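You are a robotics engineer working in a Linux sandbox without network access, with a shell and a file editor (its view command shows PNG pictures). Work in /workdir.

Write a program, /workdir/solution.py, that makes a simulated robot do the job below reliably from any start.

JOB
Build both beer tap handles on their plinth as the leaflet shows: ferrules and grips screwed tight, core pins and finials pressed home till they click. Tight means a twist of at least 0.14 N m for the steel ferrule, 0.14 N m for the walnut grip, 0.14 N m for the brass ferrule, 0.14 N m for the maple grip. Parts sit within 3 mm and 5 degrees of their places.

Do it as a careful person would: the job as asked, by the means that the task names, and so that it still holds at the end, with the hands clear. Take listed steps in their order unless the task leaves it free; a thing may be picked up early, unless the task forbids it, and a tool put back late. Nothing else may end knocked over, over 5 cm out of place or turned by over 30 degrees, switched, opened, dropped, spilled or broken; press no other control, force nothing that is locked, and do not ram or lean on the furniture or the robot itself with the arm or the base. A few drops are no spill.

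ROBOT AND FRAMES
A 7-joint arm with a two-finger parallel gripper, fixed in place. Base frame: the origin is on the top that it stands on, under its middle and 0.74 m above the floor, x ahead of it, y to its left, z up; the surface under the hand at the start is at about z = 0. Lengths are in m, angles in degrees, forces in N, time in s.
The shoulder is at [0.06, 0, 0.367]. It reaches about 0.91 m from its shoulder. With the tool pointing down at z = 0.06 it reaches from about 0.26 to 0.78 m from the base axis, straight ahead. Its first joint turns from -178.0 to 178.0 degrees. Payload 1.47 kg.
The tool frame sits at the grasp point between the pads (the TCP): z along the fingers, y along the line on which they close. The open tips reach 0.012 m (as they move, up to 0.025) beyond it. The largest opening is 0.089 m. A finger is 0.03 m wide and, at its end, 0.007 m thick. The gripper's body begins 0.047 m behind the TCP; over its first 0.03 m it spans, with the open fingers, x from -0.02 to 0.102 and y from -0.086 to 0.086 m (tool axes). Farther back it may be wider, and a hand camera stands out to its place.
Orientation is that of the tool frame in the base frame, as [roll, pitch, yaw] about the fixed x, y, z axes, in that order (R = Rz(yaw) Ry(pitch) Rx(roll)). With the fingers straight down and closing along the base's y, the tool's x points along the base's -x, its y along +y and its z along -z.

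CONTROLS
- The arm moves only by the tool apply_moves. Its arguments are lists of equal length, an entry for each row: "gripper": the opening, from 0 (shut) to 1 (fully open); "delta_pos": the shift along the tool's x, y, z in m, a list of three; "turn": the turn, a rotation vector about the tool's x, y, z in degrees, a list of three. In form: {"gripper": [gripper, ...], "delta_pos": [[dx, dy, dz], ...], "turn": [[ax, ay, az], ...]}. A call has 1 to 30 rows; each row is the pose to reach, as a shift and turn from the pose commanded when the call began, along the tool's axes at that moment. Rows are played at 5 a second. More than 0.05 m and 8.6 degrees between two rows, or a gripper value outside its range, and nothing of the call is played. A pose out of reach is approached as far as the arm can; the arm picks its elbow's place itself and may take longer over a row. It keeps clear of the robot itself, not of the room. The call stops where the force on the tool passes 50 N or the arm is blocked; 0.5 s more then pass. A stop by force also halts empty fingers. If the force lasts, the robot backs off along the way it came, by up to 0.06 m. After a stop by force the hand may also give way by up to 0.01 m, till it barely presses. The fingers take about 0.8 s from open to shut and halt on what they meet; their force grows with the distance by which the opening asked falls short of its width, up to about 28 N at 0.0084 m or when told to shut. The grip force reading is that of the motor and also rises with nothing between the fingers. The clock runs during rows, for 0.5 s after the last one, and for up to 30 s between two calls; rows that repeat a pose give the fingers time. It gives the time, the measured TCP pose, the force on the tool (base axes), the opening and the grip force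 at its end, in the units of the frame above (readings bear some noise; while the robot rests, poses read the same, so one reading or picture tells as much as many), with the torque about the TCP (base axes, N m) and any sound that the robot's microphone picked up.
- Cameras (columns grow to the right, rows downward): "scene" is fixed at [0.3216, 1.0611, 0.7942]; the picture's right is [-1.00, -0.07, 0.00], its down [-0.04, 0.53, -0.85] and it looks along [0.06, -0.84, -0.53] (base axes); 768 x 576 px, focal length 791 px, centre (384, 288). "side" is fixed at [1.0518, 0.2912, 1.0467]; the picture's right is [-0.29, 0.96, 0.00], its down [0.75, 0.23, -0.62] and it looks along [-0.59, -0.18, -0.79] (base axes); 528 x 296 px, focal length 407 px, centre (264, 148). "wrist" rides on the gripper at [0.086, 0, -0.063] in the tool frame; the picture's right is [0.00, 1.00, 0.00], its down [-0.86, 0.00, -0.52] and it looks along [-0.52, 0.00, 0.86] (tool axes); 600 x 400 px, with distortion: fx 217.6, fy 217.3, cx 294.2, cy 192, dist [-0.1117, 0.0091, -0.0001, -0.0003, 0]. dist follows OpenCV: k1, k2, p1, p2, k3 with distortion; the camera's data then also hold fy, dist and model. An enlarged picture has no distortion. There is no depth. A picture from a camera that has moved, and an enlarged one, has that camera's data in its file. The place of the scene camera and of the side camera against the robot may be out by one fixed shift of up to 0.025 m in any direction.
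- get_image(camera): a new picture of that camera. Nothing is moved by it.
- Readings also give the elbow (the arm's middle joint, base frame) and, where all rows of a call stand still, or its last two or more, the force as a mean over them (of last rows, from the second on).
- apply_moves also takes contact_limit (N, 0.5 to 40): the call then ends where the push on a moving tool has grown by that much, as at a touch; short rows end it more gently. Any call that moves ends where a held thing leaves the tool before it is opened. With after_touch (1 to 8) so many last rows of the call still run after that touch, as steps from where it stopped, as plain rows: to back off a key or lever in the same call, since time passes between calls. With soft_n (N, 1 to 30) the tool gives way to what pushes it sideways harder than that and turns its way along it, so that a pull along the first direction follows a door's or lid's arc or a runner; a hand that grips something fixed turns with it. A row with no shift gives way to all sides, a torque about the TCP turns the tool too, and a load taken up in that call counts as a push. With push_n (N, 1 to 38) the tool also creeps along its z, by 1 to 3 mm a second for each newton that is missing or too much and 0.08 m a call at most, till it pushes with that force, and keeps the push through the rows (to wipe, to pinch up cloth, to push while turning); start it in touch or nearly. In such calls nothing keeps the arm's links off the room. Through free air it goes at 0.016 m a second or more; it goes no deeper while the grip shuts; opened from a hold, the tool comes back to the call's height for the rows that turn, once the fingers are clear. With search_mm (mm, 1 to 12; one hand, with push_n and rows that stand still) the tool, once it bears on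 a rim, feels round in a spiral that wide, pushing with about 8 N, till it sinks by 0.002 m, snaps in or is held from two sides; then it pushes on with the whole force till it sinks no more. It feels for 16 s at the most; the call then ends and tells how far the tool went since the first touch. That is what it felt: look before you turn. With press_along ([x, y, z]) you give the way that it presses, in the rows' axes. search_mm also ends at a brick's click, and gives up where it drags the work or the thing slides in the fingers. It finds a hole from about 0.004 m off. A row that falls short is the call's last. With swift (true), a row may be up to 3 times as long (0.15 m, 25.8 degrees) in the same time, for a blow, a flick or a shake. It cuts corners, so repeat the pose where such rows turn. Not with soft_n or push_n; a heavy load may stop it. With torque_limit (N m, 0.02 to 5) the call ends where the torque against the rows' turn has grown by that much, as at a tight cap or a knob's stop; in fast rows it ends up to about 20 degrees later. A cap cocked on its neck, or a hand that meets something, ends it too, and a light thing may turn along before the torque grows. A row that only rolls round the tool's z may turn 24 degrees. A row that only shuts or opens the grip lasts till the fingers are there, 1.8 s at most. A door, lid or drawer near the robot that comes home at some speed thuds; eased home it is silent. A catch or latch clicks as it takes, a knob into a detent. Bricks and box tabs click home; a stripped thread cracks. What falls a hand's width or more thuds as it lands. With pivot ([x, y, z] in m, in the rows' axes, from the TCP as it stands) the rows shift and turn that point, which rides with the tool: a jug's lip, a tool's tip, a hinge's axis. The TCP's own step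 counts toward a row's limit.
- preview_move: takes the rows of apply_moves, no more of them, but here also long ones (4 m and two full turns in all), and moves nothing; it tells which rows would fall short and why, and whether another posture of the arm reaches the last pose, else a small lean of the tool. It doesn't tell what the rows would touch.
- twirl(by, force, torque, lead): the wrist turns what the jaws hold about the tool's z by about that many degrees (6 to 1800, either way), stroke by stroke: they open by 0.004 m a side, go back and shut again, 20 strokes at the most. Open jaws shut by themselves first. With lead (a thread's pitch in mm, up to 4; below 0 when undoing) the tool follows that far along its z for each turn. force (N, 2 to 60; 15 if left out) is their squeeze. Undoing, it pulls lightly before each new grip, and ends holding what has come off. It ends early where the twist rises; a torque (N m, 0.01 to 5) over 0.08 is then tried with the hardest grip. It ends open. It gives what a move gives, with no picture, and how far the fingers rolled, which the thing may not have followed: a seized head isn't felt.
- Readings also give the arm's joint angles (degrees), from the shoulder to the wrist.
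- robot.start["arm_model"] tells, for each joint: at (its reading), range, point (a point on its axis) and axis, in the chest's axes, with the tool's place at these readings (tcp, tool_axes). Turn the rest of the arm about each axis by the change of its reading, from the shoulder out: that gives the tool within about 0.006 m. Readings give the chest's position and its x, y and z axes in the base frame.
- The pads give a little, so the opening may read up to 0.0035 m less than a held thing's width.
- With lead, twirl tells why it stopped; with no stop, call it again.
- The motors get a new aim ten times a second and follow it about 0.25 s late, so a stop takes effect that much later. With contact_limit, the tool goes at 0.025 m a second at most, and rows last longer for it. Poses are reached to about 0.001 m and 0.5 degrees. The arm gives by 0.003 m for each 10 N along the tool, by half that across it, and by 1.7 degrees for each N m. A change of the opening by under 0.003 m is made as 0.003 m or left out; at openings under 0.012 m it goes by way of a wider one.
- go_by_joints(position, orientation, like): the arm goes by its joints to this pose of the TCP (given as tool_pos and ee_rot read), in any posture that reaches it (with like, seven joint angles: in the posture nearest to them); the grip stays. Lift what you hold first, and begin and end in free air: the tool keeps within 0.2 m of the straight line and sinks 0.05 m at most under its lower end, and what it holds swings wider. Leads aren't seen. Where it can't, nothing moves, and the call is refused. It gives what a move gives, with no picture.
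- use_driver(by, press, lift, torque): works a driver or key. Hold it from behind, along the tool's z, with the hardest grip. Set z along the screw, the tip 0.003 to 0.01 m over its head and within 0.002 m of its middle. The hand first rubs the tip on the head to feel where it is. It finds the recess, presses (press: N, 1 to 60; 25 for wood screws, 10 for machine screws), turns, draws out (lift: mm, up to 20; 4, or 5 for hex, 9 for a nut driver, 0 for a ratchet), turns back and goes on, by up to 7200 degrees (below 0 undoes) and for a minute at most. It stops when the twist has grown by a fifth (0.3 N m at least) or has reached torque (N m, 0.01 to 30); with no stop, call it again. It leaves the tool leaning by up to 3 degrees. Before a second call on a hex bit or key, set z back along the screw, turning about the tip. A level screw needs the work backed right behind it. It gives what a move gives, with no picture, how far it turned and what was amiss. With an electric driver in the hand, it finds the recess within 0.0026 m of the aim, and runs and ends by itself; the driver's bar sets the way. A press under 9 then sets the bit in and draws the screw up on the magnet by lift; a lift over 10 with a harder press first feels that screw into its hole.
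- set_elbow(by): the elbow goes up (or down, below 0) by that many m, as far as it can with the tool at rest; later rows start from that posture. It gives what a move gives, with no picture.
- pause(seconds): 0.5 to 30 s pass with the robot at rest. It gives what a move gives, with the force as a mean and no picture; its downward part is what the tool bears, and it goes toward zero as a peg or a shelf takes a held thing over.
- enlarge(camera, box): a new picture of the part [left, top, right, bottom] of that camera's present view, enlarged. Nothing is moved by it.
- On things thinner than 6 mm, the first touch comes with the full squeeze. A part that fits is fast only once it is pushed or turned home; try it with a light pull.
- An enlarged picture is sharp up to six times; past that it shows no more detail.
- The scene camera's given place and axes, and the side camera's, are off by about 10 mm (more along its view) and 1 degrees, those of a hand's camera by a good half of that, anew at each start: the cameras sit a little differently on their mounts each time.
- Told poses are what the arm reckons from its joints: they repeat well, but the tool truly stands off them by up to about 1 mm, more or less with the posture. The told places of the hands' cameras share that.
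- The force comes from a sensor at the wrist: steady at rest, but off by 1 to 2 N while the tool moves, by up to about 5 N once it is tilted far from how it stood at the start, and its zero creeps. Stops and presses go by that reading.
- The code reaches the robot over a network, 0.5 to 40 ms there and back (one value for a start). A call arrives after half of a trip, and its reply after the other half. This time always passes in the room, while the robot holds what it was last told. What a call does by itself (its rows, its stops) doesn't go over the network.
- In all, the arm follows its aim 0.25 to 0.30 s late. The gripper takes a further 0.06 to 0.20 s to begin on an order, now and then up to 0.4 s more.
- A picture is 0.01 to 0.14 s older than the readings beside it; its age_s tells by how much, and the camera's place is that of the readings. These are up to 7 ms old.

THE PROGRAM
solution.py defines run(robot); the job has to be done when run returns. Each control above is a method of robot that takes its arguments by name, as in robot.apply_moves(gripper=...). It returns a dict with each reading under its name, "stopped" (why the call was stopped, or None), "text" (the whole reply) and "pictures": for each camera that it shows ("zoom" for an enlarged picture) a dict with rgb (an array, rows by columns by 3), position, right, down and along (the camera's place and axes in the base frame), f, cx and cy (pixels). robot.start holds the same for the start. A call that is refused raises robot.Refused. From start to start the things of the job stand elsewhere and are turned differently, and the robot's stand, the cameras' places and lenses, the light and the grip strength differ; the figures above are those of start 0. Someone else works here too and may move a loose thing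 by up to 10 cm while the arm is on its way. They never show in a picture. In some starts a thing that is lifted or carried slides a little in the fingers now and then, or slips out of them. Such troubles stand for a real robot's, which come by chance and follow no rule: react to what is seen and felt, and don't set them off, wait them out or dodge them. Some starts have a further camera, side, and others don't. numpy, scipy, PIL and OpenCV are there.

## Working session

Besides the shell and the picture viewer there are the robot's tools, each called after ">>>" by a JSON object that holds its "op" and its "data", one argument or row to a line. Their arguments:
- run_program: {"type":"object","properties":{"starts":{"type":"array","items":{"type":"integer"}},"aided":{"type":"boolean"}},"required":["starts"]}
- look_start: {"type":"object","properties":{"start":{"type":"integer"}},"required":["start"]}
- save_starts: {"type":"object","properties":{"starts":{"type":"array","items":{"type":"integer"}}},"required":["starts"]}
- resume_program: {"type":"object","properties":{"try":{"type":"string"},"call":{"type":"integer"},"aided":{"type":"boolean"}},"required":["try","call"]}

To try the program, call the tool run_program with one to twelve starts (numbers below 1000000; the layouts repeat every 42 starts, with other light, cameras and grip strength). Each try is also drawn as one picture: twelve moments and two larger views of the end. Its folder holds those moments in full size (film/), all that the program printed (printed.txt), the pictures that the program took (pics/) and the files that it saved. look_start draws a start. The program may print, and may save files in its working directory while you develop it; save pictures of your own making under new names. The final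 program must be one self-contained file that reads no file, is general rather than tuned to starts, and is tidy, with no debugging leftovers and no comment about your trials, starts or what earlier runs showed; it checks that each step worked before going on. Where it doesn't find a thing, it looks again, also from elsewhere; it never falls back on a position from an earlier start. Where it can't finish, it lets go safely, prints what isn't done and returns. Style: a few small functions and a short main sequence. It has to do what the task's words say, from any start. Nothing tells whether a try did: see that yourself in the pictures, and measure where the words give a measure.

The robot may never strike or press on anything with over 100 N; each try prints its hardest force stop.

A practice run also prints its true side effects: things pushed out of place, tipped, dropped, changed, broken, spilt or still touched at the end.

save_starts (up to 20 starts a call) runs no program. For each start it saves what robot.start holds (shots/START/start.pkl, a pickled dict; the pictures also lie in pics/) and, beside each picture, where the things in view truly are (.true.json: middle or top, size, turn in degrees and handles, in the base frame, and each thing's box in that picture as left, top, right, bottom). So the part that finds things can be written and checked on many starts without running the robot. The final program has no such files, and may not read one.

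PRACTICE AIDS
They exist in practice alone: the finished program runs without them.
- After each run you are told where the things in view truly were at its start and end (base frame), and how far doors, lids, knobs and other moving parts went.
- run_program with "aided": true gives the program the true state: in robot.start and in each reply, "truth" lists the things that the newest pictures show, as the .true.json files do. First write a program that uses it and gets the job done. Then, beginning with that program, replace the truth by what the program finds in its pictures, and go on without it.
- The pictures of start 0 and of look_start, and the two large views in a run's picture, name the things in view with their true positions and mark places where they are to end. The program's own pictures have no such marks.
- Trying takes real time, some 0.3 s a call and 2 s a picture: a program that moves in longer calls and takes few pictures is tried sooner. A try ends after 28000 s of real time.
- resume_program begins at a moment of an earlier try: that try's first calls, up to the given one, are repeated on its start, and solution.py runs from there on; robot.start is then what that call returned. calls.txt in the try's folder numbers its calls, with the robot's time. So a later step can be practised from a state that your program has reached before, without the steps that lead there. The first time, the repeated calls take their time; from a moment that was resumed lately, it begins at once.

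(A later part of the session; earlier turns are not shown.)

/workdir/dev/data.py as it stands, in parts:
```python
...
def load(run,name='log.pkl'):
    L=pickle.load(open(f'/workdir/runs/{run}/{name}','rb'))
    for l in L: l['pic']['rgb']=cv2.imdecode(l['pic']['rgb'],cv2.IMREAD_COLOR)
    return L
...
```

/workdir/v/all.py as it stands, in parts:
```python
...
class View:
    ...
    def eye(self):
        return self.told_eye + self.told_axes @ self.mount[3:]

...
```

```bash
cd /workdir && grep -E "^(34[2-9]|35[0-9]|360) " runs/017_start9/log.txt | cut -c1-330; for r in runs/017_start*; do tail -n1 $r/events.txt; grep -c enlarge $r/log.txt; done; ls -la --time-style=full-iso runs/017_start9 | cut -c30-; grep "inspect steel pin\|inspect brass pin" runs/017_start0/events.txt | head -9 | cut -c1-150
```

```text
343 take mv17  t 600.0 [0.0974, -0.2483, 0.0753] [179.8, 14.6, 48.2] F [-0.8, -0.9, 0.9] Tz 0.01 q [14, -18, -106, 167, -99, 27, -45] w 0.0422 | 
344 take mv1  t 600.7 [0.0973, -0.2485, 0.0761] [-179.7, 14.8, 48.3] F [-0.9, -1.1, 0.7] Tz 0.0 q [14, -18, -106, 167, -98, 27, -46] w 0.0422 | 
345 enlarge take/still_there
346 take/close_on mv1  t 601.6 [0.0975, -0.2484, 0.0761] [-179.7, 14.8, 48.3] F [-0.6, -0.9, 0.8] Tz 0.0 q [14, -18, -106, 167, -98, 27, -46] w 0.0422 | 
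347 take/close_on mv16 {'contact_limit': 4} t 605.3 [0.0893, -0.2568, 0.0321] [179.6, 14.9, 48.1] F [-0.5, -0.7, 0.4] Tz 0.0 q [26, -36, -123, 162, -115, 40, -38] w 0.0422 | 
348 take/close_on mv1  t 606.5 [0.0893, -0.257, 0.0321] [179.6, 14.9, 48.1] F [-0.6, -0.6, 0.8] Tz 0.0 q [26, -36, -123, 162, -115, 40, -38] w 0.0258 | 
349 take mv6  t 608.4 [0.0969, -0.248, 0.1059] [-179.7, 14.9, 48.2] F [-0.8, -1.0, -0.6] Tz 0.0 q [-18, -19, -72, 171, -84, 28, -59] w 0.0258 | 
350 set_down PREVIEW row 27 (row 27: the arm would meet the robot's body; short by 0.007 m and 0.0 degrees; another posture of the arm reaches the last pose)
351 set_down PREVIEW row 23, 24, 25, 26, 27, 28, 29 (row 23: joint 5 at its end (1 is at the shoulder); short by 0.009 m and 6.0 degrees; another posture of the arm reaches the last pose)
353 set_down mv20  t 614.6 [0.184, -0.4464, 0.1104] [162.2, -56.8, -23.6] F [3.2, -3.5, -0.2] Tz 0.06 q [2, -95, -121, 136, -141, 16, 16] w 0.0258 | 
354 set_down mv5  t 616.1 [0.194, -0.4666, 0.1032] [177.8, -65.8, -41.0] F [3.4, -4.4, 1.1] Tz 0.11 q [2, -105, -123, 129, -141, 11, 18] w 0.0258 | the forearm leant on something, up to 44 N ; stopped in row 5: the arm was blocked (forearm on something outside)
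356 set_down mv6  t 618.4 [0.175, -0.4435, 0.1064] [-179.7, -65.1, -44.5] F [3.7, -4.0, 0.0] Tz 0.08 q [-3, -102, -125, 134, -141, 10, 18] w 0.0258 | the forearm leant on something, up to 18 N ; stopped in row 6: the arm was blocked (forearm on something outside)
357 let_go mv1  t 619.3 [0.175, -0.4436, 0.1069] [-179.9, -65.2, -44.2] F [3.3, -3.9, 0.9] Tz 0.1 q [-3, -102, -125, 134, -141, 10, 18] w 0.0415 | the forearm leant on something, up to 9 N
358 let_go mv4  t 620.7 [0.1751, -0.4429, 0.1658] [-179.5, -65.0, -44.6] F [3.3, -3.9, 0.9] Tz 0.1 q [-4, -95, -118, 141, -134, 13, 20] w 0.0415 | the forearm leant on something, up to 9 N
360 seen_on_handle/look mv14  t 624.1 [0.2085, -0.2058, 0.2371] [179.8, 5.2, -54.1] F [-0.1, 0.1, 0.0] Tz -0.01 q [3, -55, -54, 158, -43, 74, 37] w 0.0415 | 
1161 END mem 324 cpu 548 t 2115.3
333
1383 END mem 327 cpu 561 t 2317.4
392

  4096 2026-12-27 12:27:51.194664366 +0000 .
  4096 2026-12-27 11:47:09.738774009 +0000 ..
 32997 1970-01-01 00:00:00.000000000 +0000 calls.txt
 12408 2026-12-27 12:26:44.818667346 +0000 events.txt
  4096 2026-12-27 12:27:51.042664372 +0000 film
589761 1970-01-01 00:00:00.000000000 +0000 film.png
115092 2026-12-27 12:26:44.818667346 +0000 log.txt
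 32768 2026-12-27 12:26:44.086292800 +0000 pics
625941 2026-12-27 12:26:44.106667378 +0000 pics.pkl
   654 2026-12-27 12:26:44.250667372 +0000 printed.txt
 74079 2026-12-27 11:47:09.357496879 +0000 solution.py
94 inspect steel pin: steel pin at [569.1 -19.2  62.6] tilt 0 sc 0.53 m 0.07 err [ 1.1 -2.2 -0.4] tt 0
103 inspect steel pin: white collar at [ 253.9 -280.9   25.4] tilt 88 sc 0.30 m -0.55 err [-250.1 -378.9    6.4] tt 6
112 inspect steel pin: steel pin at [549.4 126.8   5.9] tilt 90 sc 0.34 m 0.26 err [-18.6 143.8 -57.1] tt 0
121 inspect steel pin: steel pin at [ 385.8 -113.4   21.8] tilt 90 sc 0.47 m 0.32 err [-182.2  -96.4  -41.2] tt 0
130 inspect steel pin: steel pin at [612.   50.9   5.6] tilt 90 sc 0.40 m 0.32 err [ 44.   67.9 -57.4] tt 0
139 inspect steel pin: steel pin at [ 376.6 -122.2   21.1] tilt 90 sc 0.47 m 0.28 err [-191.4 -105.2  -41.9] tt 0
148 inspect steel pin: steel pin at [611.4  51.9   6.2] tilt 90 sc 0.37 m 0.30 err [ 43.4  68.9 -56.8] tt 0
157 inspect steel pin: steel ferrule at [393.4  50.6  13.4] tilt 89 sc 0.38 m 0.37 err [ 1.4 -1.4  0.4] tt 90
166 inspect brass pin: brass pin at [ 245.  -274.4   61.8] tilt 0 sc 0.42 m 0.40 err [-0.  -1.4 -1.2] tt 0
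```

View /workdir/runs/017_start9/film.png

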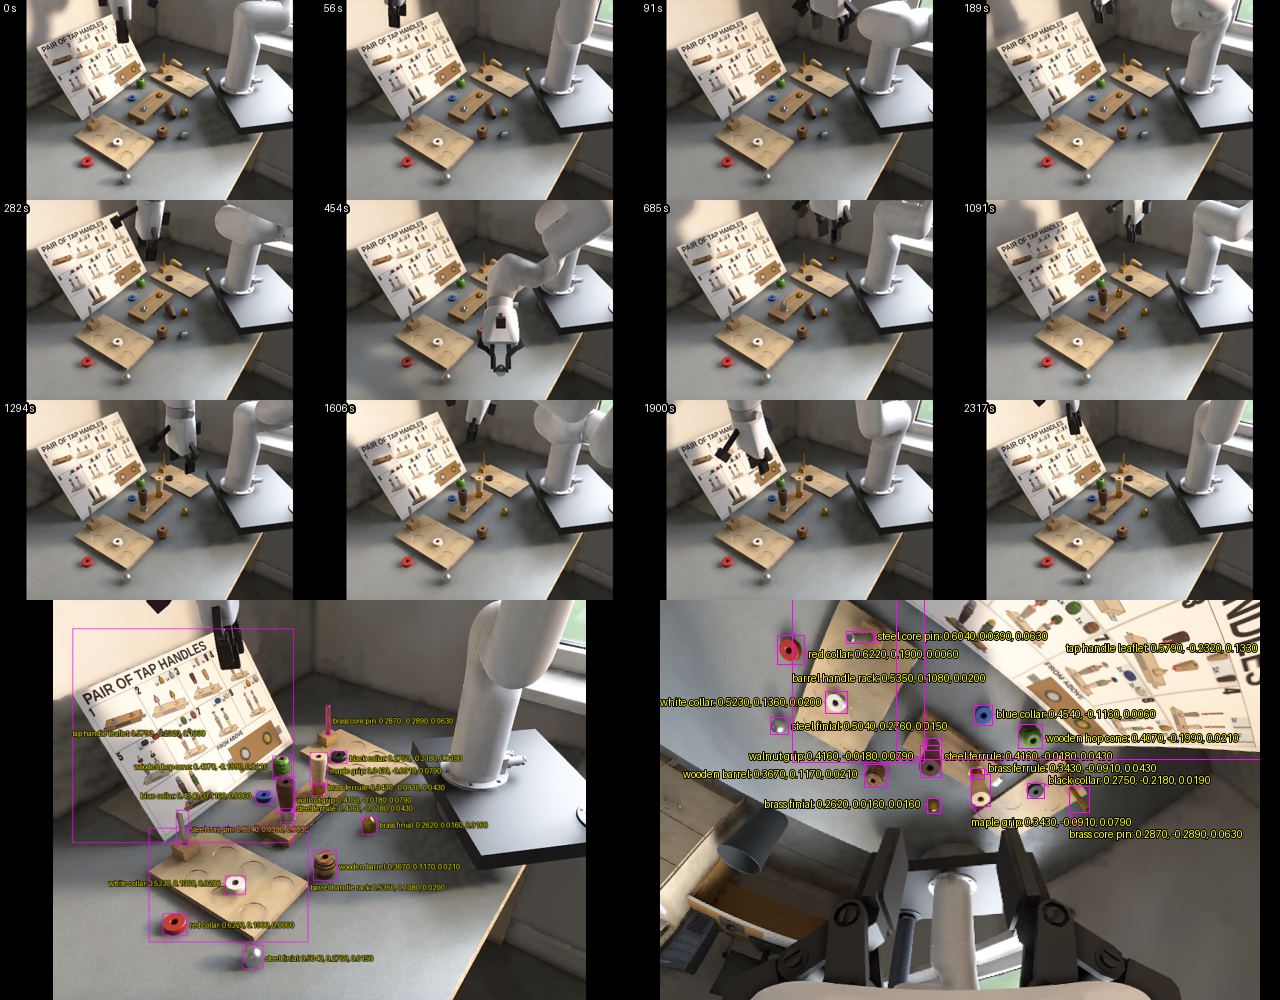

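```bash
cd /workdir && cat > dev/kin.py <<'E'
import pickle,re,numpy as np
from scipy.spatial.transform import Rotation as Ro
from numpy.linalg import norm
M=pickle.load(open('/workdir/shots/0/start.pkl','rb'))['arm_model']; CH=np.array([0,0,.367])
def fk(q):
    R,t=np.eye(3),np.zeros(3); P=[]; A=[]
    for a,p,ax,v in zip(M['at'],M['point'],M['axis'],q):
        p=np.array(p); ax=np.array(ax)/norm(ax); P.append(R@p+t+CH); A.append(R@ax)
        r=Ro.from_rotvec(np.radians(v-a)*ax).as_matrix(); t=t+R@(p-r@p); R=R@r
    return np.array(P),np.array(A),R@M['tcp']+t+CH,R@np.array(M['tool_axes']).T
def swivel(q):
    P,A,_,_=fk(q); S,E,W=P[1],P[3],P[5]; u=(W-S)/norm(W-S); e=E-S-u*((E-S)@u); up=np.array([0,0,1.])-u*u[2]
    return np.degrees(np.arctan2(np.cross(up,e)@u,up@e)),E,W
def calls(run):
    for l in open(f'/workdir/runs/{run}/log.txt'):
        m=re.match(r'(\d+) (\S*) (\S+) .*t ([\d.]+) (\[.*?\]) (\[.*?\]) F (\[.*?\]).* q (\[.*?\])',l)
        if m: yield int(m[1]),m[2],m[3],float(m[4]),*[np.array(eval(m[i])) for i in(5,6,7,8)]
if __name__=='__main__':
    import sys
    for run in sys.argv[1:]:
        C=list(calls(run)); s=np.array([swivel(c[-1])[0] for c in C]); print(run,np.percentile(abs(s),[50,75,90,97,100]).round())
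        for c,a,b in zip(C[1:],s,s[1:]):
            if abs(b)>55 and abs(b-a)>8: print(c[0],c[1],c[2],c[4],c[5],c[-1],round(a),'->',round(b),swivel(c[-1])[1].round(2))
E
python3 dev/kin.py 017_start9 017_start0 | cut -c1-200 | head -50; python3 - <<'E'
import sys; sys.path.insert(0,'dev')
from kin import *
np.set_printoptions(precision=4,suppress=True)
P,A,t,R=fk([0]*7); print(P,A,t,R,sep='\n')
E
```

```text
017_start9 [ 55.  85.  93. 106. 144.]
77 survey_views/look mv12 [0.2987 0.1257 0.3952] [-179.8    4.4   27.8] [-68 -83  43 132  45 120 -62] -45 -> -100 [-0.01  0.28  0.44]
80 survey_views/look mv10 [0.157  0.2346 0.3938] [179.8   5.   67.5] [ -62 -107   27  128   47  148  -94] -100 -> -143 [-0.06  0.27  0.33]
83 inspect/look mv15 [0.4071 0.0766 0.2911] [-179.8  -19.9   12.3] [-72 -97  58 153  82  99 -56] -143 -> -101 [0.01 0.29 0.36]
86 inspect/look mv11 [ 0.6517 -0.0088  0.3256] [179.8   4.8  -0.9] [-137  -73   78   72   74  110  -34] -101 -> -89 [0.3  0.15 0.46]
95 inspect/look mv11 [ 0.1506 -0.307   0.3104] [-179.9   -4.1  -73.4] [-151  -72   56  145   55   91  -49] -91 -> -75 [0.32 0.09 0.49]
101 inspect/look mv15 [ 0.5054 -0.0255  0.2859] [-179.8  -26.9   -3.2] [-92 -84  69 144  92  82 -54] -75 -> -88 [0.12 0.29 0.42]
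110 inspect/look mv12 [ 0.3142 -0.0193  0.3233] [-179.8    3.9   -4.4] [-82 -78  50 146  46 103 -53] -92 -> -82 [0.06 0.28 0.46]
113 inspect/look mv12 [ 0.2266 -0.2676  0.3237] [179.7   3.9 -58.2] [-132  -58   56  139   42   88  -40] -82 -> -61 [0.25 0.14 0.55]
119 inspect/look mv11 [0.3967 0.0088 0.3008] [179.7 -11.1   1.3] [-75 -77  57 149  64  87 -50] -64 -> -79 [0.03 0.28 0.46]
122 inspect/look mv12 [0.3486 0.2798 0.3168] [-179.9   -0.4   44.2] [-61 -87  60 125  70 112 -55] -79 -> -100 [-0.04  0.28  0.41]
146 inspect/look mv13 [0.2836 0.1197 0.3232] [179.9   4.8  28.4] [-62 -92  49 144  51 116 -63] -42 -> -102 [-0.04  0.28  0.39]
149 inspect/look mv8 [0.2301 0.2299 0.3247] [-180.     5.2   53.5] [ -60 -110   42  136   61  138  -76] -102 -> -130 [-0.05  0.27  0.3 ]
155 inspect/look mv14 [ 0.2854 -0.1221  0.3202] [-180.     1.5  -28.6] [-109  -85   49  148   50  107  -56] -123 -> -91 [0.19 0.26 0.43]
158 inspect/look mv11 [ 0.1833 -0.335   0.3195] [-179.9    1.8  -69.6] [-156  -65   62  133   52   93  -46] -91 -> -71 [0.31 0.06 0.51]
164 inspect/look mv16 [0.4915 0.0389 0.282 ] [179.9 -30.2   5.4] [-79 -87  69 149  95  81 -56] -74 -> -90 [0.05 0.3  0.4 ]
176 inspect/look mv12 [ 0.3598 -0.2318  0.313 ] [-179.9   -2.6  -37.6] [-125  -65   64  133   56   88  -46] -86 -> -71 [0.25 0.18 0.51]
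188 inspect/look mv11 [ 0.3579 -0.0233  0.3072] [-179.9   -7.6   -4.5] [-84 -85  52 150  60  98 -54] -73 -> -89 [0.07 0.29 0.42]
194 inspect/look mv12 [0.2221 0.1946 0.3234] [179.9   4.1  50.3] [ -60 -111   41  141   56  138  -78] -85 -> -130 [-0.05  0.27  0.3 ]
197 inspect/look mv10 [0.4162 0.1841 0.3247] [-179.8    5.2   27.4] [-84 -90  58 118  69 121 -56] -130 -> -106 [0.07 0.3  0.39]
203 inspect/look mv12 [ 0.2536 -0.1633  0.3251] [-180.     4.8  -40.1] [-122  -83   50  145   48  108  -56] -106 -> -90 [0.25 0.22 0.44]
212 inspect/look mv12 [0.2059 0.2062 0.3244] [-180.     5.2   54.8] [ -60 -114   39  140   56  141  -82] -99 -> -134 [-0.05  0.26  0.29]
215 inspect/look mv18 [ 0.2116 -0.203   0.3246] [179.9   4.9 -53.3] [-129  -76   50  146   44  102  -51] -134 -> -80 [0.27 0.19 0.47]
221 inspect/look mv9 [ 0.0488 -0.2549  0.3225] [180.    3.  -92.4] [-156  -66   46  149   39   91  -42] -81 -> -64 [0.31 0.07 0.52]
239 inspect/look mv12 [ 0.3076 -0.0567  0.3227] [179.7   3.9 -12.5] [-94 -84  50 146  48 108 -57] -68 -> -90 [0.12 0.28 0.43]
242 inspect/look mv9 [ 0.3552 -0.2192  0.3244] [-179.7    5.1  -36.3] [-130  -68   64  127   53   99  -48] -90 -> -77 [0.27 0.17 0.5 ]
245 inspect/look mv12 [ 0.4323 -0.0214  0.2929] [179.8 -18.1  -3.5] [-86 -86  61 149  78  91 -54] -77 -> -90 [0.09 0.29 0.41]
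263 inspect/look mv16 [0.3113 0.034  0.325 ] [179.6   4.3   7.2] [-68 -76  49 146  44 102 -50] -39 -> -80 [-0.01  0.27  0.47]
269 inspect/look mv9 [ 0.3816 -0.1104  0.3249] [180.    5.  -19.1] [-100  -58   61  133   44   90  -42] -55 -> -63 [0.15 0.22 0.54]
272 inspect/look mv7 [ 0.311  -0.0442  0.3247] [-179.7    4.8   -9.9] [-81 -70  48 146  41  97 -47] -63 -> -72 [0.06 0.27 0.5 ]
275 inspect/look mv12 [0.2681 0.231  0.3237] [179.8   4.9  47.8] [ -61 -104   48  133   63  131  -68] -72 -> -121 [-0.05  0.28  0.33]
278 inspect/look mv9 [0.3851 0.1032 0.325 ] [179.9   5.2  17.7] [-86 -92  55 129  62 120 -61] -121 -> -106 [0.08 0.3  0.39]
281 take mv10 [0.316  0.1355 0.0737] [-180.    14.7    8.9] [-64 -97  96 145  90 104 -39] -106 -> -96 [-0.02  0.28  0.33]
285 take/close_on mv16 [0.3048 0.133  0.0306] [-179.9   15.     8.9] [-64 -90 105 146  94  93 -39] -96 -> -87 [-0.02  0.29  0.35]
353 set_down mv20 [ 0.184  -0.4464  0.1104] [162.2 -56.8 -23.6] [   2  -95 -121  136 -141   16   16] 18 -> 86 [-0.23 -0.05  0.31]
354 set_down mv5 [ 0.194  -0.4666  0.1032] [177.8 -65.8 -41. ] [   2 -105 -123  129 -141   11   18] 86 -> 94 [-0.21 -0.05  0.26]
408 take/survey_views/look mv12 [ 0.0863 -0.2569  0.3889] [179.8   0.4 -84.2] [-21 -63 -38 140 -33  96  40] 27 -> 63 [-0.18  0.06  0.54]
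414 take/survey_views/look mv9 [ 0.1231 -0.2454  0.3948] [179.8   5.2 -75.2] [-14 -58 -38 137 -29  98  37] 40 -> 58 [-0.17  0.02  0.56]
497 seen_on_handle/look mv10 [ 0.2078 -0.2051  0.2377] [-179.8    4.9  -53.9] [  8 -63 -59 158 -48  80  42] 50 -> 60 [-0.18 -0.08  0.52]
521 take/inspect/look mv12 [0.3915 0.0995 0.2934] [180.  -18.2  17.1] [ 82 -68 -56 155 -64  70  47] 55 -> 66 [ 0.07 -0.26  0.5 ]
535 set_down mv19 [0.4148 0.2698 0.0786] [-179.9  -60.4   68.2] [ 112  -97 -127  133 -148   11   28] 56 -> 85 [ 0.21 -0.25  0.3 ]
547 take/inspect/look mv11 [0.3925 0.1036 0.2914] [-179.7  -18.2   17.5] [ 82 -67 -57 155 -64  69  47] 54 -> 65 [ 0.07 -0.26  0.51]
581 seen_on_handle/look mv12 [ 0.2759 -0.1365  0.2708] [179.8   2.8 -32.5] [ 25 -61 -50 156 -41  80  39] 32 -> 56 [-0.14 -0.14  0.54]
645 seen_on_handle/look mv14 [0.3022 0.0777 0.2735] [179.8   5.   17.9] [  94   56 -111  138 -132  -80  117] -48 -> -59 [0.09 0.24 0.55]
710 take/survey_views/look mv12 [0.3    0.1252 0.395 ] [180.    4.7  27.6] [-67 -82  44 131  45 119 -61] -45 -> -99 [-0.02  0.28  0.45]
713 take/survey_views/look mv10 [0.1572 0.2345 0.395 ] [-179.8    4.6   67.5] [ -62 -107   27  128   47  149  -94] -99 -> -143 [-0.06  0.27  0.33]
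716 take/inspect/look mv14 [0.4073 0.0761 0.2927] [179.7 -20.1  12.6] [-72 -98  58 153  82 100 -56] -143 -> -102 [0.01 0.29 0.35]
719 take/inspect/look mv11 [ 0.6524 -0.0102  0.3241] [-179.9    5.1   -1.2] [-138  -74   77   72   75  111  -33] -102 -> -90 [0.3  0.15 0.46]
728 take/inspect/look mv11 [ 0.1253 -0.2524  0.3212] [-179.8    2.5  -75.6] [-150  -75   49  147   46   99  -50] -88 -> -78 [0.32 0.1  0.48]
734 take/inspect/look mv16 [ 0.5065 -0.0306  0.2839] [-180.   -26.3   -3.8] [-93 -85  69 143  92  83 -54] -73 -> -89 [0.12 0.29 0.41]
[[ 0.06    0.      0.367 ]
 [ 0.06    0.      0.367 ]
 [ 0.0601  0.      0.66  ]
 [ 0.1126 -0.0001  0.66  ]
 [ 0.035  -0.      1.0025]
 [ 0.035  -0.      1.0025]
 [-0.041  -0.      1.0995]]
[[ 0.      0.      1.    ]
 [ 0.      1.      0.    ]
 [-0.     -0.      1.    ]
 [ 0.      1.      0.    ]
 [-0.0001 -0.0001  1.    ]
 [ 0.0001  1.      0.0002]
 [-0.0001 -0.0001  1.    ]]
[-0.0411 -0.      1.2493]
[[-1.     -0.0002 -0.0001]
 [ 0.0002 -1.     -0.0001]
 [-0.0001 -0.0001  1.    ]]Traceback (most recent call last):
  File "/workdir/dev/kin.py", line 23, in <module>
    if abs(b)>55 and abs(b-a)>8: print(c[0],c[1],c[2],c[4],c[5],c[-1],round(a),'->',round(b),swivel(c[-1])[1].round(2))
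                                 ~~~~~^^^^^^^^^^^^^^^^^^^^^^^^^^^^^^^^^^^^^^^^^^^^^^^^^^^^^^^^^^^^^^^^^^^^^^^^^^^^^^^^^
BrokenPipeError: [Errno 32] Broken pipe
```

```bash
cd /workdir && wc -l src/*.py dev/trace.py dev/lib.py dev/kin.py && cat src/a_head.py src/b_shape.py src/c_models.py
```

```text
   58 src/a_head.py
  102 src/b_shape.py
   42 src/c_models.py
  181 src/d_view.py
  126 src/e_arm.py
   87 src/f_room.py
  161 src/g_travel.py
   95 src/h_find.py
  154 src/i_parts.py
   58 src/j_stock.py
  147 src/k_grasp.py
  191 src/l_build.py
   79 dev/trace.py
   35 dev/lib.py
   23 dev/kin.py
 1539 total
"""Builds the two beer tap handles on their plinth, in the order of the leaflet.

Things are found by fitting the outlines of their known shapes to pictures of the hand camera. A part that lies is
stood up on a free spot first, so that every part is fitted with the fingers pointing down its axis.
"""
import collections
import contextlib
import copy
import functools
import heapq
import itertools

import cv2
import numpy as np
from numpy.linalg import norm
from scipy import ndimage
from scipy.spatial import cKDTree
from scipy.spatial.transform import Rotation

MM = 0.001
X, Y, Z = np.eye(3)


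# ---------------------------------------------------------------- geometry

def unit(v):
    return v / np.maximum(norm(v, axis=-1, keepdims=True), 1e-12)


def turn(axis, degrees):
    return Rotation.from_rotvec(np.multiply.outer(np.radians(degrees), axis)).as_matrix()


def heading(v):
    return np.degrees(np.arctan2(v[1], v[0]))


def level(degrees):
    return turn(Z, degrees) @ X


def angle(a, b):
    return np.degrees(np.arccos(np.clip(np.sum(unit(a) * unit(b), axis=-1), -1, 1)))


def frame_along(axis):
    """A rotation whose z is the given axis."""
    side = unit(np.cross(Y if abs(axis[1]) < 0.9 else X, axis))
    return np.column_stack([side, np.cross(axis, side), axis])


def grid(*ranges):
    return np.stack(np.meshgrid(*ranges, indexing="ij"), -1).reshape(-1, len(ranges))


def span(reach, step):
    return np.arange(-round(reach / step), round(reach / step) + 1) * step


class Shape:
    """Boxes (low corner, high corner) and turned profiles (origin, [(radius, height), ...]), given in mm."""

    def __init__(self, boxes=(), lathes=(), step=1.5):
        self.boxes = [np.array(box) * MM for box in boxes]
        self.lathes = [(np.array(origin) * MM, np.array(profile) * MM) for origin, profile in lathes]
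        self.step = step * MM
        edges = [edge for box in self.boxes for edge in self.box_edges(*box)]
        edges += [ring for lathe in self.lathes for ring in self.rings(*lathe)]
        self.point, self.tangent, self.face_a, self.face_b = np.concatenate(edges, axis=1)
        self.sharp = angle(self.face_a, self.face_b) > 28
        self.walls = np.array([wall for lathe in self.lathes for wall in self.wall_samples(*lathe)]).reshape(-1, 6)

    def box_edges(self, low, high):
        for along, side_a, side_b in itertools.product(range(3), (0, 1), (0, 1)):
            a, b = (along + 1) % 3, (along + 2) % 3
            places = np.arange(low[along] + self.step / 2, high[along], self.step)
            edge = np.zeros((4, len(places), 3))
            edge[0, :, along], edge[0, :, a], edge[0, :, b] = places, (low, high)[side_a][a], (low, high)[side_b][b]
            edge[1, :, along], edge[2, :, a], edge[3, :, b] = 1, 2 * side_a - 1, 2 * side_b - 1
            yield edge

    def rings(self, origin, profile):
        faces = unit(np.diff(profile, axis=0))[:, ::-1] * [1, -1]
        for (radius, height), below, above in zip(profile[1:-1], faces, faces[1:]):
            out = level(np.linspace(0, 360, max(12, int(2 * np.pi * radius / self.step)), endpoint=False))
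            yield np.array([origin + radius * out + height * Z, np.cross(Z, out),
                            below[0] * out + below[1] * Z, above[0] * out + above[1] * Z])

    def wall_samples(self, origin, profile):
        for start, end in zip(profile, profile[1:]):
            outward, upward = unit(end - start)[::-1] * [1, -1]
            count = max(1, round(norm(end - start) / self.step))
            for share in (np.arange(count) + 0.5) / count if outward > 0.1 else ():
                radius, height = start + share * (end - start)
                yield *(origin + height * Z), radius, outward, upward

    def inside(self, points):
        """Which points lie in the solid; holes count as filled."""
        found = np.zeros(points.shape[:-1], bool)
        for low, high in self.boxes:
            found |= np.all((points > low) & (points < high), axis=-1)
        for origin, profile in self.lathes:
            rim = profile[profile[:, 1].argmin():len(profile) - profile[::-1, 1].argmax()]
            local = points - origin
            found |= np.hypot(local[..., 0], local[..., 1]) < np.interp(local[..., 2], *rim.T[::-1], left=0, right=0)
        return found

    def outline(self, eye):
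        """Points, tangents and (on the silhouette only) outward normals of the edges seen from eye."""
        sight = eye - self.point
        sees_a, sees_b = np.sum(sight * self.face_a, 1) > 0, np.sum(sight * self.face_b, 1) > 0
        rim = sees_a != sees_b
        keep = rim | (sees_a & self.sharp)
        parts = [(self.point[keep], self.tangent[keep], ((self.face_a + self.face_b) * rim[:, None])[keep])]
        centre, (radius, outward, upward) = self.walls[:, :3], self.walls[:, 3:].T
        sight = eye - centre
        cosine = (radius * outward - upward * sight[:, 2]) / (outward * norm(sight[:, :2], axis=1) + 1e-9)
        ok = abs(cosine) < 1
        for side in (-1, 1):
            bearing = np.arctan2(sight[ok, 1], sight[ok, 0]) + side * np.arccos(cosine[ok])
            out = np.column_stack([np.cos(bearing), np.sin(bearing), 0 * bearing])
            parts.append((centre[ok] + radius[ok, None] * out, outward[ok, None] * Z - upward[ok, None] * out,
                          outward[ok, None] * out + upward[ok, None] * Z))
        point, tangent, normal = (np.concatenate(column) for column in zip(*parts))
        ray = point + unit(eye - point) * (np.array([2.5, 5, 8, 13, 20, 30]) * MM)[:, None, None] + normal * 0.3 * MM
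        seen = ~self.inside(ray).any(0)
        return point[seen], tangent[seen], normal[seen]

    def rest(self, rotation):
        """How high the origin is over the top that the shape rests on."""
        return -np.min(rotation[..., 2, :] @ self.point.T, axis=-1)

    def surface(self):
        """Points all over the solid, for keeping clear of it."""
        clouds = [grid(*(np.linspace(a, b, int((b - a) / (2 * self.step)) + 2) for a, b in zip(low, high)))
                  for low, high in self.boxes]
        clouds = [c[(c == c.max(0)).any(1) | (c == c.min(0))[:, :2].any(1)] for c in clouds]
        clouds += [wall[:3] + wall[3] * level(np.linspace(0, 360, int(3 * wall[3] / self.step) + 2))
                   for wall in self.walls[::2]]
        return np.concatenate(clouds + [self.point[::2]])


def turned(*profile, waist, lean):
    """A turned part about its middle; the profile runs from the axis at the foot round to the axis at the top.

    It is gripped at the height waist, and rocks back onto its foot when let go at up to lean degrees.
    """
    radii, heights = np.transpose(profile)
    length = heights.min() + heights.max()
    shape = Shape(lathes=[((0, 0, -length / 2), profile)])
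    shape.length, shape.radius = length * MM, radii.max() * MM
    shape.waist, shape.lean = (waist - length / 2) * MM, lean
    shape.two_faced = np.array_equal(radii, radii[::-1])
    return shape


def bored(*wall, **handling):
    foot, top = wall[0][1], wall[-1][1]
    return turned((5.7, foot + 3), (5.7, foot), *wall, (5.7, top), (5.7, top - 3), **handling)


SOCKET = (5, 4), (5, 1), (6.1, 0)
FERRULE = turned(*SOCKET, (12.1, 0), (13, 1.2), (13, 16.7), (10.8, 24), (3.2, 24), (3.2, 36.8), (0, 36.8),
                 waist=14, lean=20)
GRIP = bored((11.3, 0), (13, 10), (14.9, 25), (16.4, 40), (17, 50), (16.9, 57), (15.6, 62), waist=50, lean=5)
PIN = turned((0, 0), (4.9, 0), (4.9, 98), (0, 98), waist=84, lean=0)
WIDE_COLLAR, SLIM_COLLAR = (bored((radius, 0.3), (radius, 11.7), waist=10, lean=30) for radius in (17.8, 15.8))
BARREL = bored((15.5, 0), (17.6, 6), (19.5, 14), (19.8, 21), (19.5, 28), (17.6, 36), (15.5, 42), waist=21, lean=15)
HOP_CONE = bored((15, 0), (19.6, 9), (17.6, 17.3), (20.5, 18.3), (16.9, 25.4), (19.8, 26.4), (13.6, 35.4), (16.6, 36.4),
                 (12, 42), waist=19, lean=12)
BALL = turned(*SOCKET, (8.9, 0), (12.8, 5), (14.2, 10), (14.5, 15), (13.8, 20), (11.5, 25), (7.5, 28.3), (3, 29.3),
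              (0, 29.3), waist=15, lean=24)
ACORN = turned(*SOCKET, (11, 0), (13.6, 4), (14, 9), (13.6, 14), (12.1, 20), (9.6, 25), (5.2, 29.5), (0, 32),
               waist=10, lean=15)
STUD_OFFSET, STUD_TOP, PIN_HOLDER = 0.052, 0.038, np.array([0, 0.098, 0.063])
STUD = [(0, 0), (15.3, 0), (15.3, 2), (4.8, 2), (4.8, 16), (0, 16)]
PLINTH = Shape([((-99.8, -39.8, 0), (99.8, 39.8, 21.3)), ((-120, -12, 0), (-100, 12, 2)), ((100, -12, 0), (120, 12, 2))],
               [((side * 52, 0, 22), STUD) for side in (-1, 1)], step=2)
RACK = Shape([((-70, -120, 0), (70, 120, 13.7)), ((-20, 83, 13.7), (20, 113, 39.6))], step=3)
LEAFLET = Shape([((-210, 0, 0), (210, 3, 297))], step=6)
LEAFLET_FOOT = Shape([((-210, 0, 0), (210, 193, 5))], step=6)
STAND = Shape([((-180, -128, 75), (140, 205, 100))], [((0, 0, 0), [(0, 0), (120, 0), (120, 75), (0, 75)])], step=6)

# The parts in the leaflet's order. A part's foot ends at the height home, after being screwed or pressed down by travel.
Part = collections.namedtuple("Part", "name handle shape home fixing travel colour")
STEEL, BRASS = (-0.05, 0.01, -0.01), (-0.3, 0.26, -0.85)
PARTS = {row[0]: Part(*row) for row in (
    ("steel ferrule", "steel", FERRULE, 0.024, "screw", 0.005, STEEL),
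    ("brass ferrule", "brass", FERRULE, 0.024, "screw", 0.005, BRASS),
    ("walnut grip", "steel", GRIP, 0.048, "screw", 0.005, (-0.17, 0.33, -0.23)),
    ("maple grip", "brass", GRIP, 0.048, "screw", 0.005, (0.3, 0.15, -0.24)),
    ("steel pin", "steel", PIN, 0.092, "press", 0.006, STEEL),
    ("brass pin", "brass", PIN, 0.092, "press", 0.006, BRASS),
    ("red collar", "steel", WIDE_COLLAR, 0.110, None, 0, (-0.45, 0.92, -0.06)),
    ("black collar", "brass", WIDE_COLLAR, 0.110, None, 0, (-0.75, 0.02, 0.02)),
    ("barrel", "steel", BARREL, 0.122, None, 0, (-0.15, 0.31, -0.39)),
    ("hop cone", "brass", HOP_CONE, 0.122, None, 0, (-0.25, -0.32, -0.66)),
    ("white collar", "steel", SLIM_COLLAR, 0.164, None, 0, (0.4, 0.03, -0.04)),
    ("blue collar", "brass", SLIM_COLLAR, 0.164, None, 0, (-0.3, -0.34, 0.49)),
    ("steel finial", "steel", BALL, 0.176, "press", 0.002, STEEL),
    ("brass finial", "brass", ACORN, 0.176, "press", 0.002, BRASS))}
```

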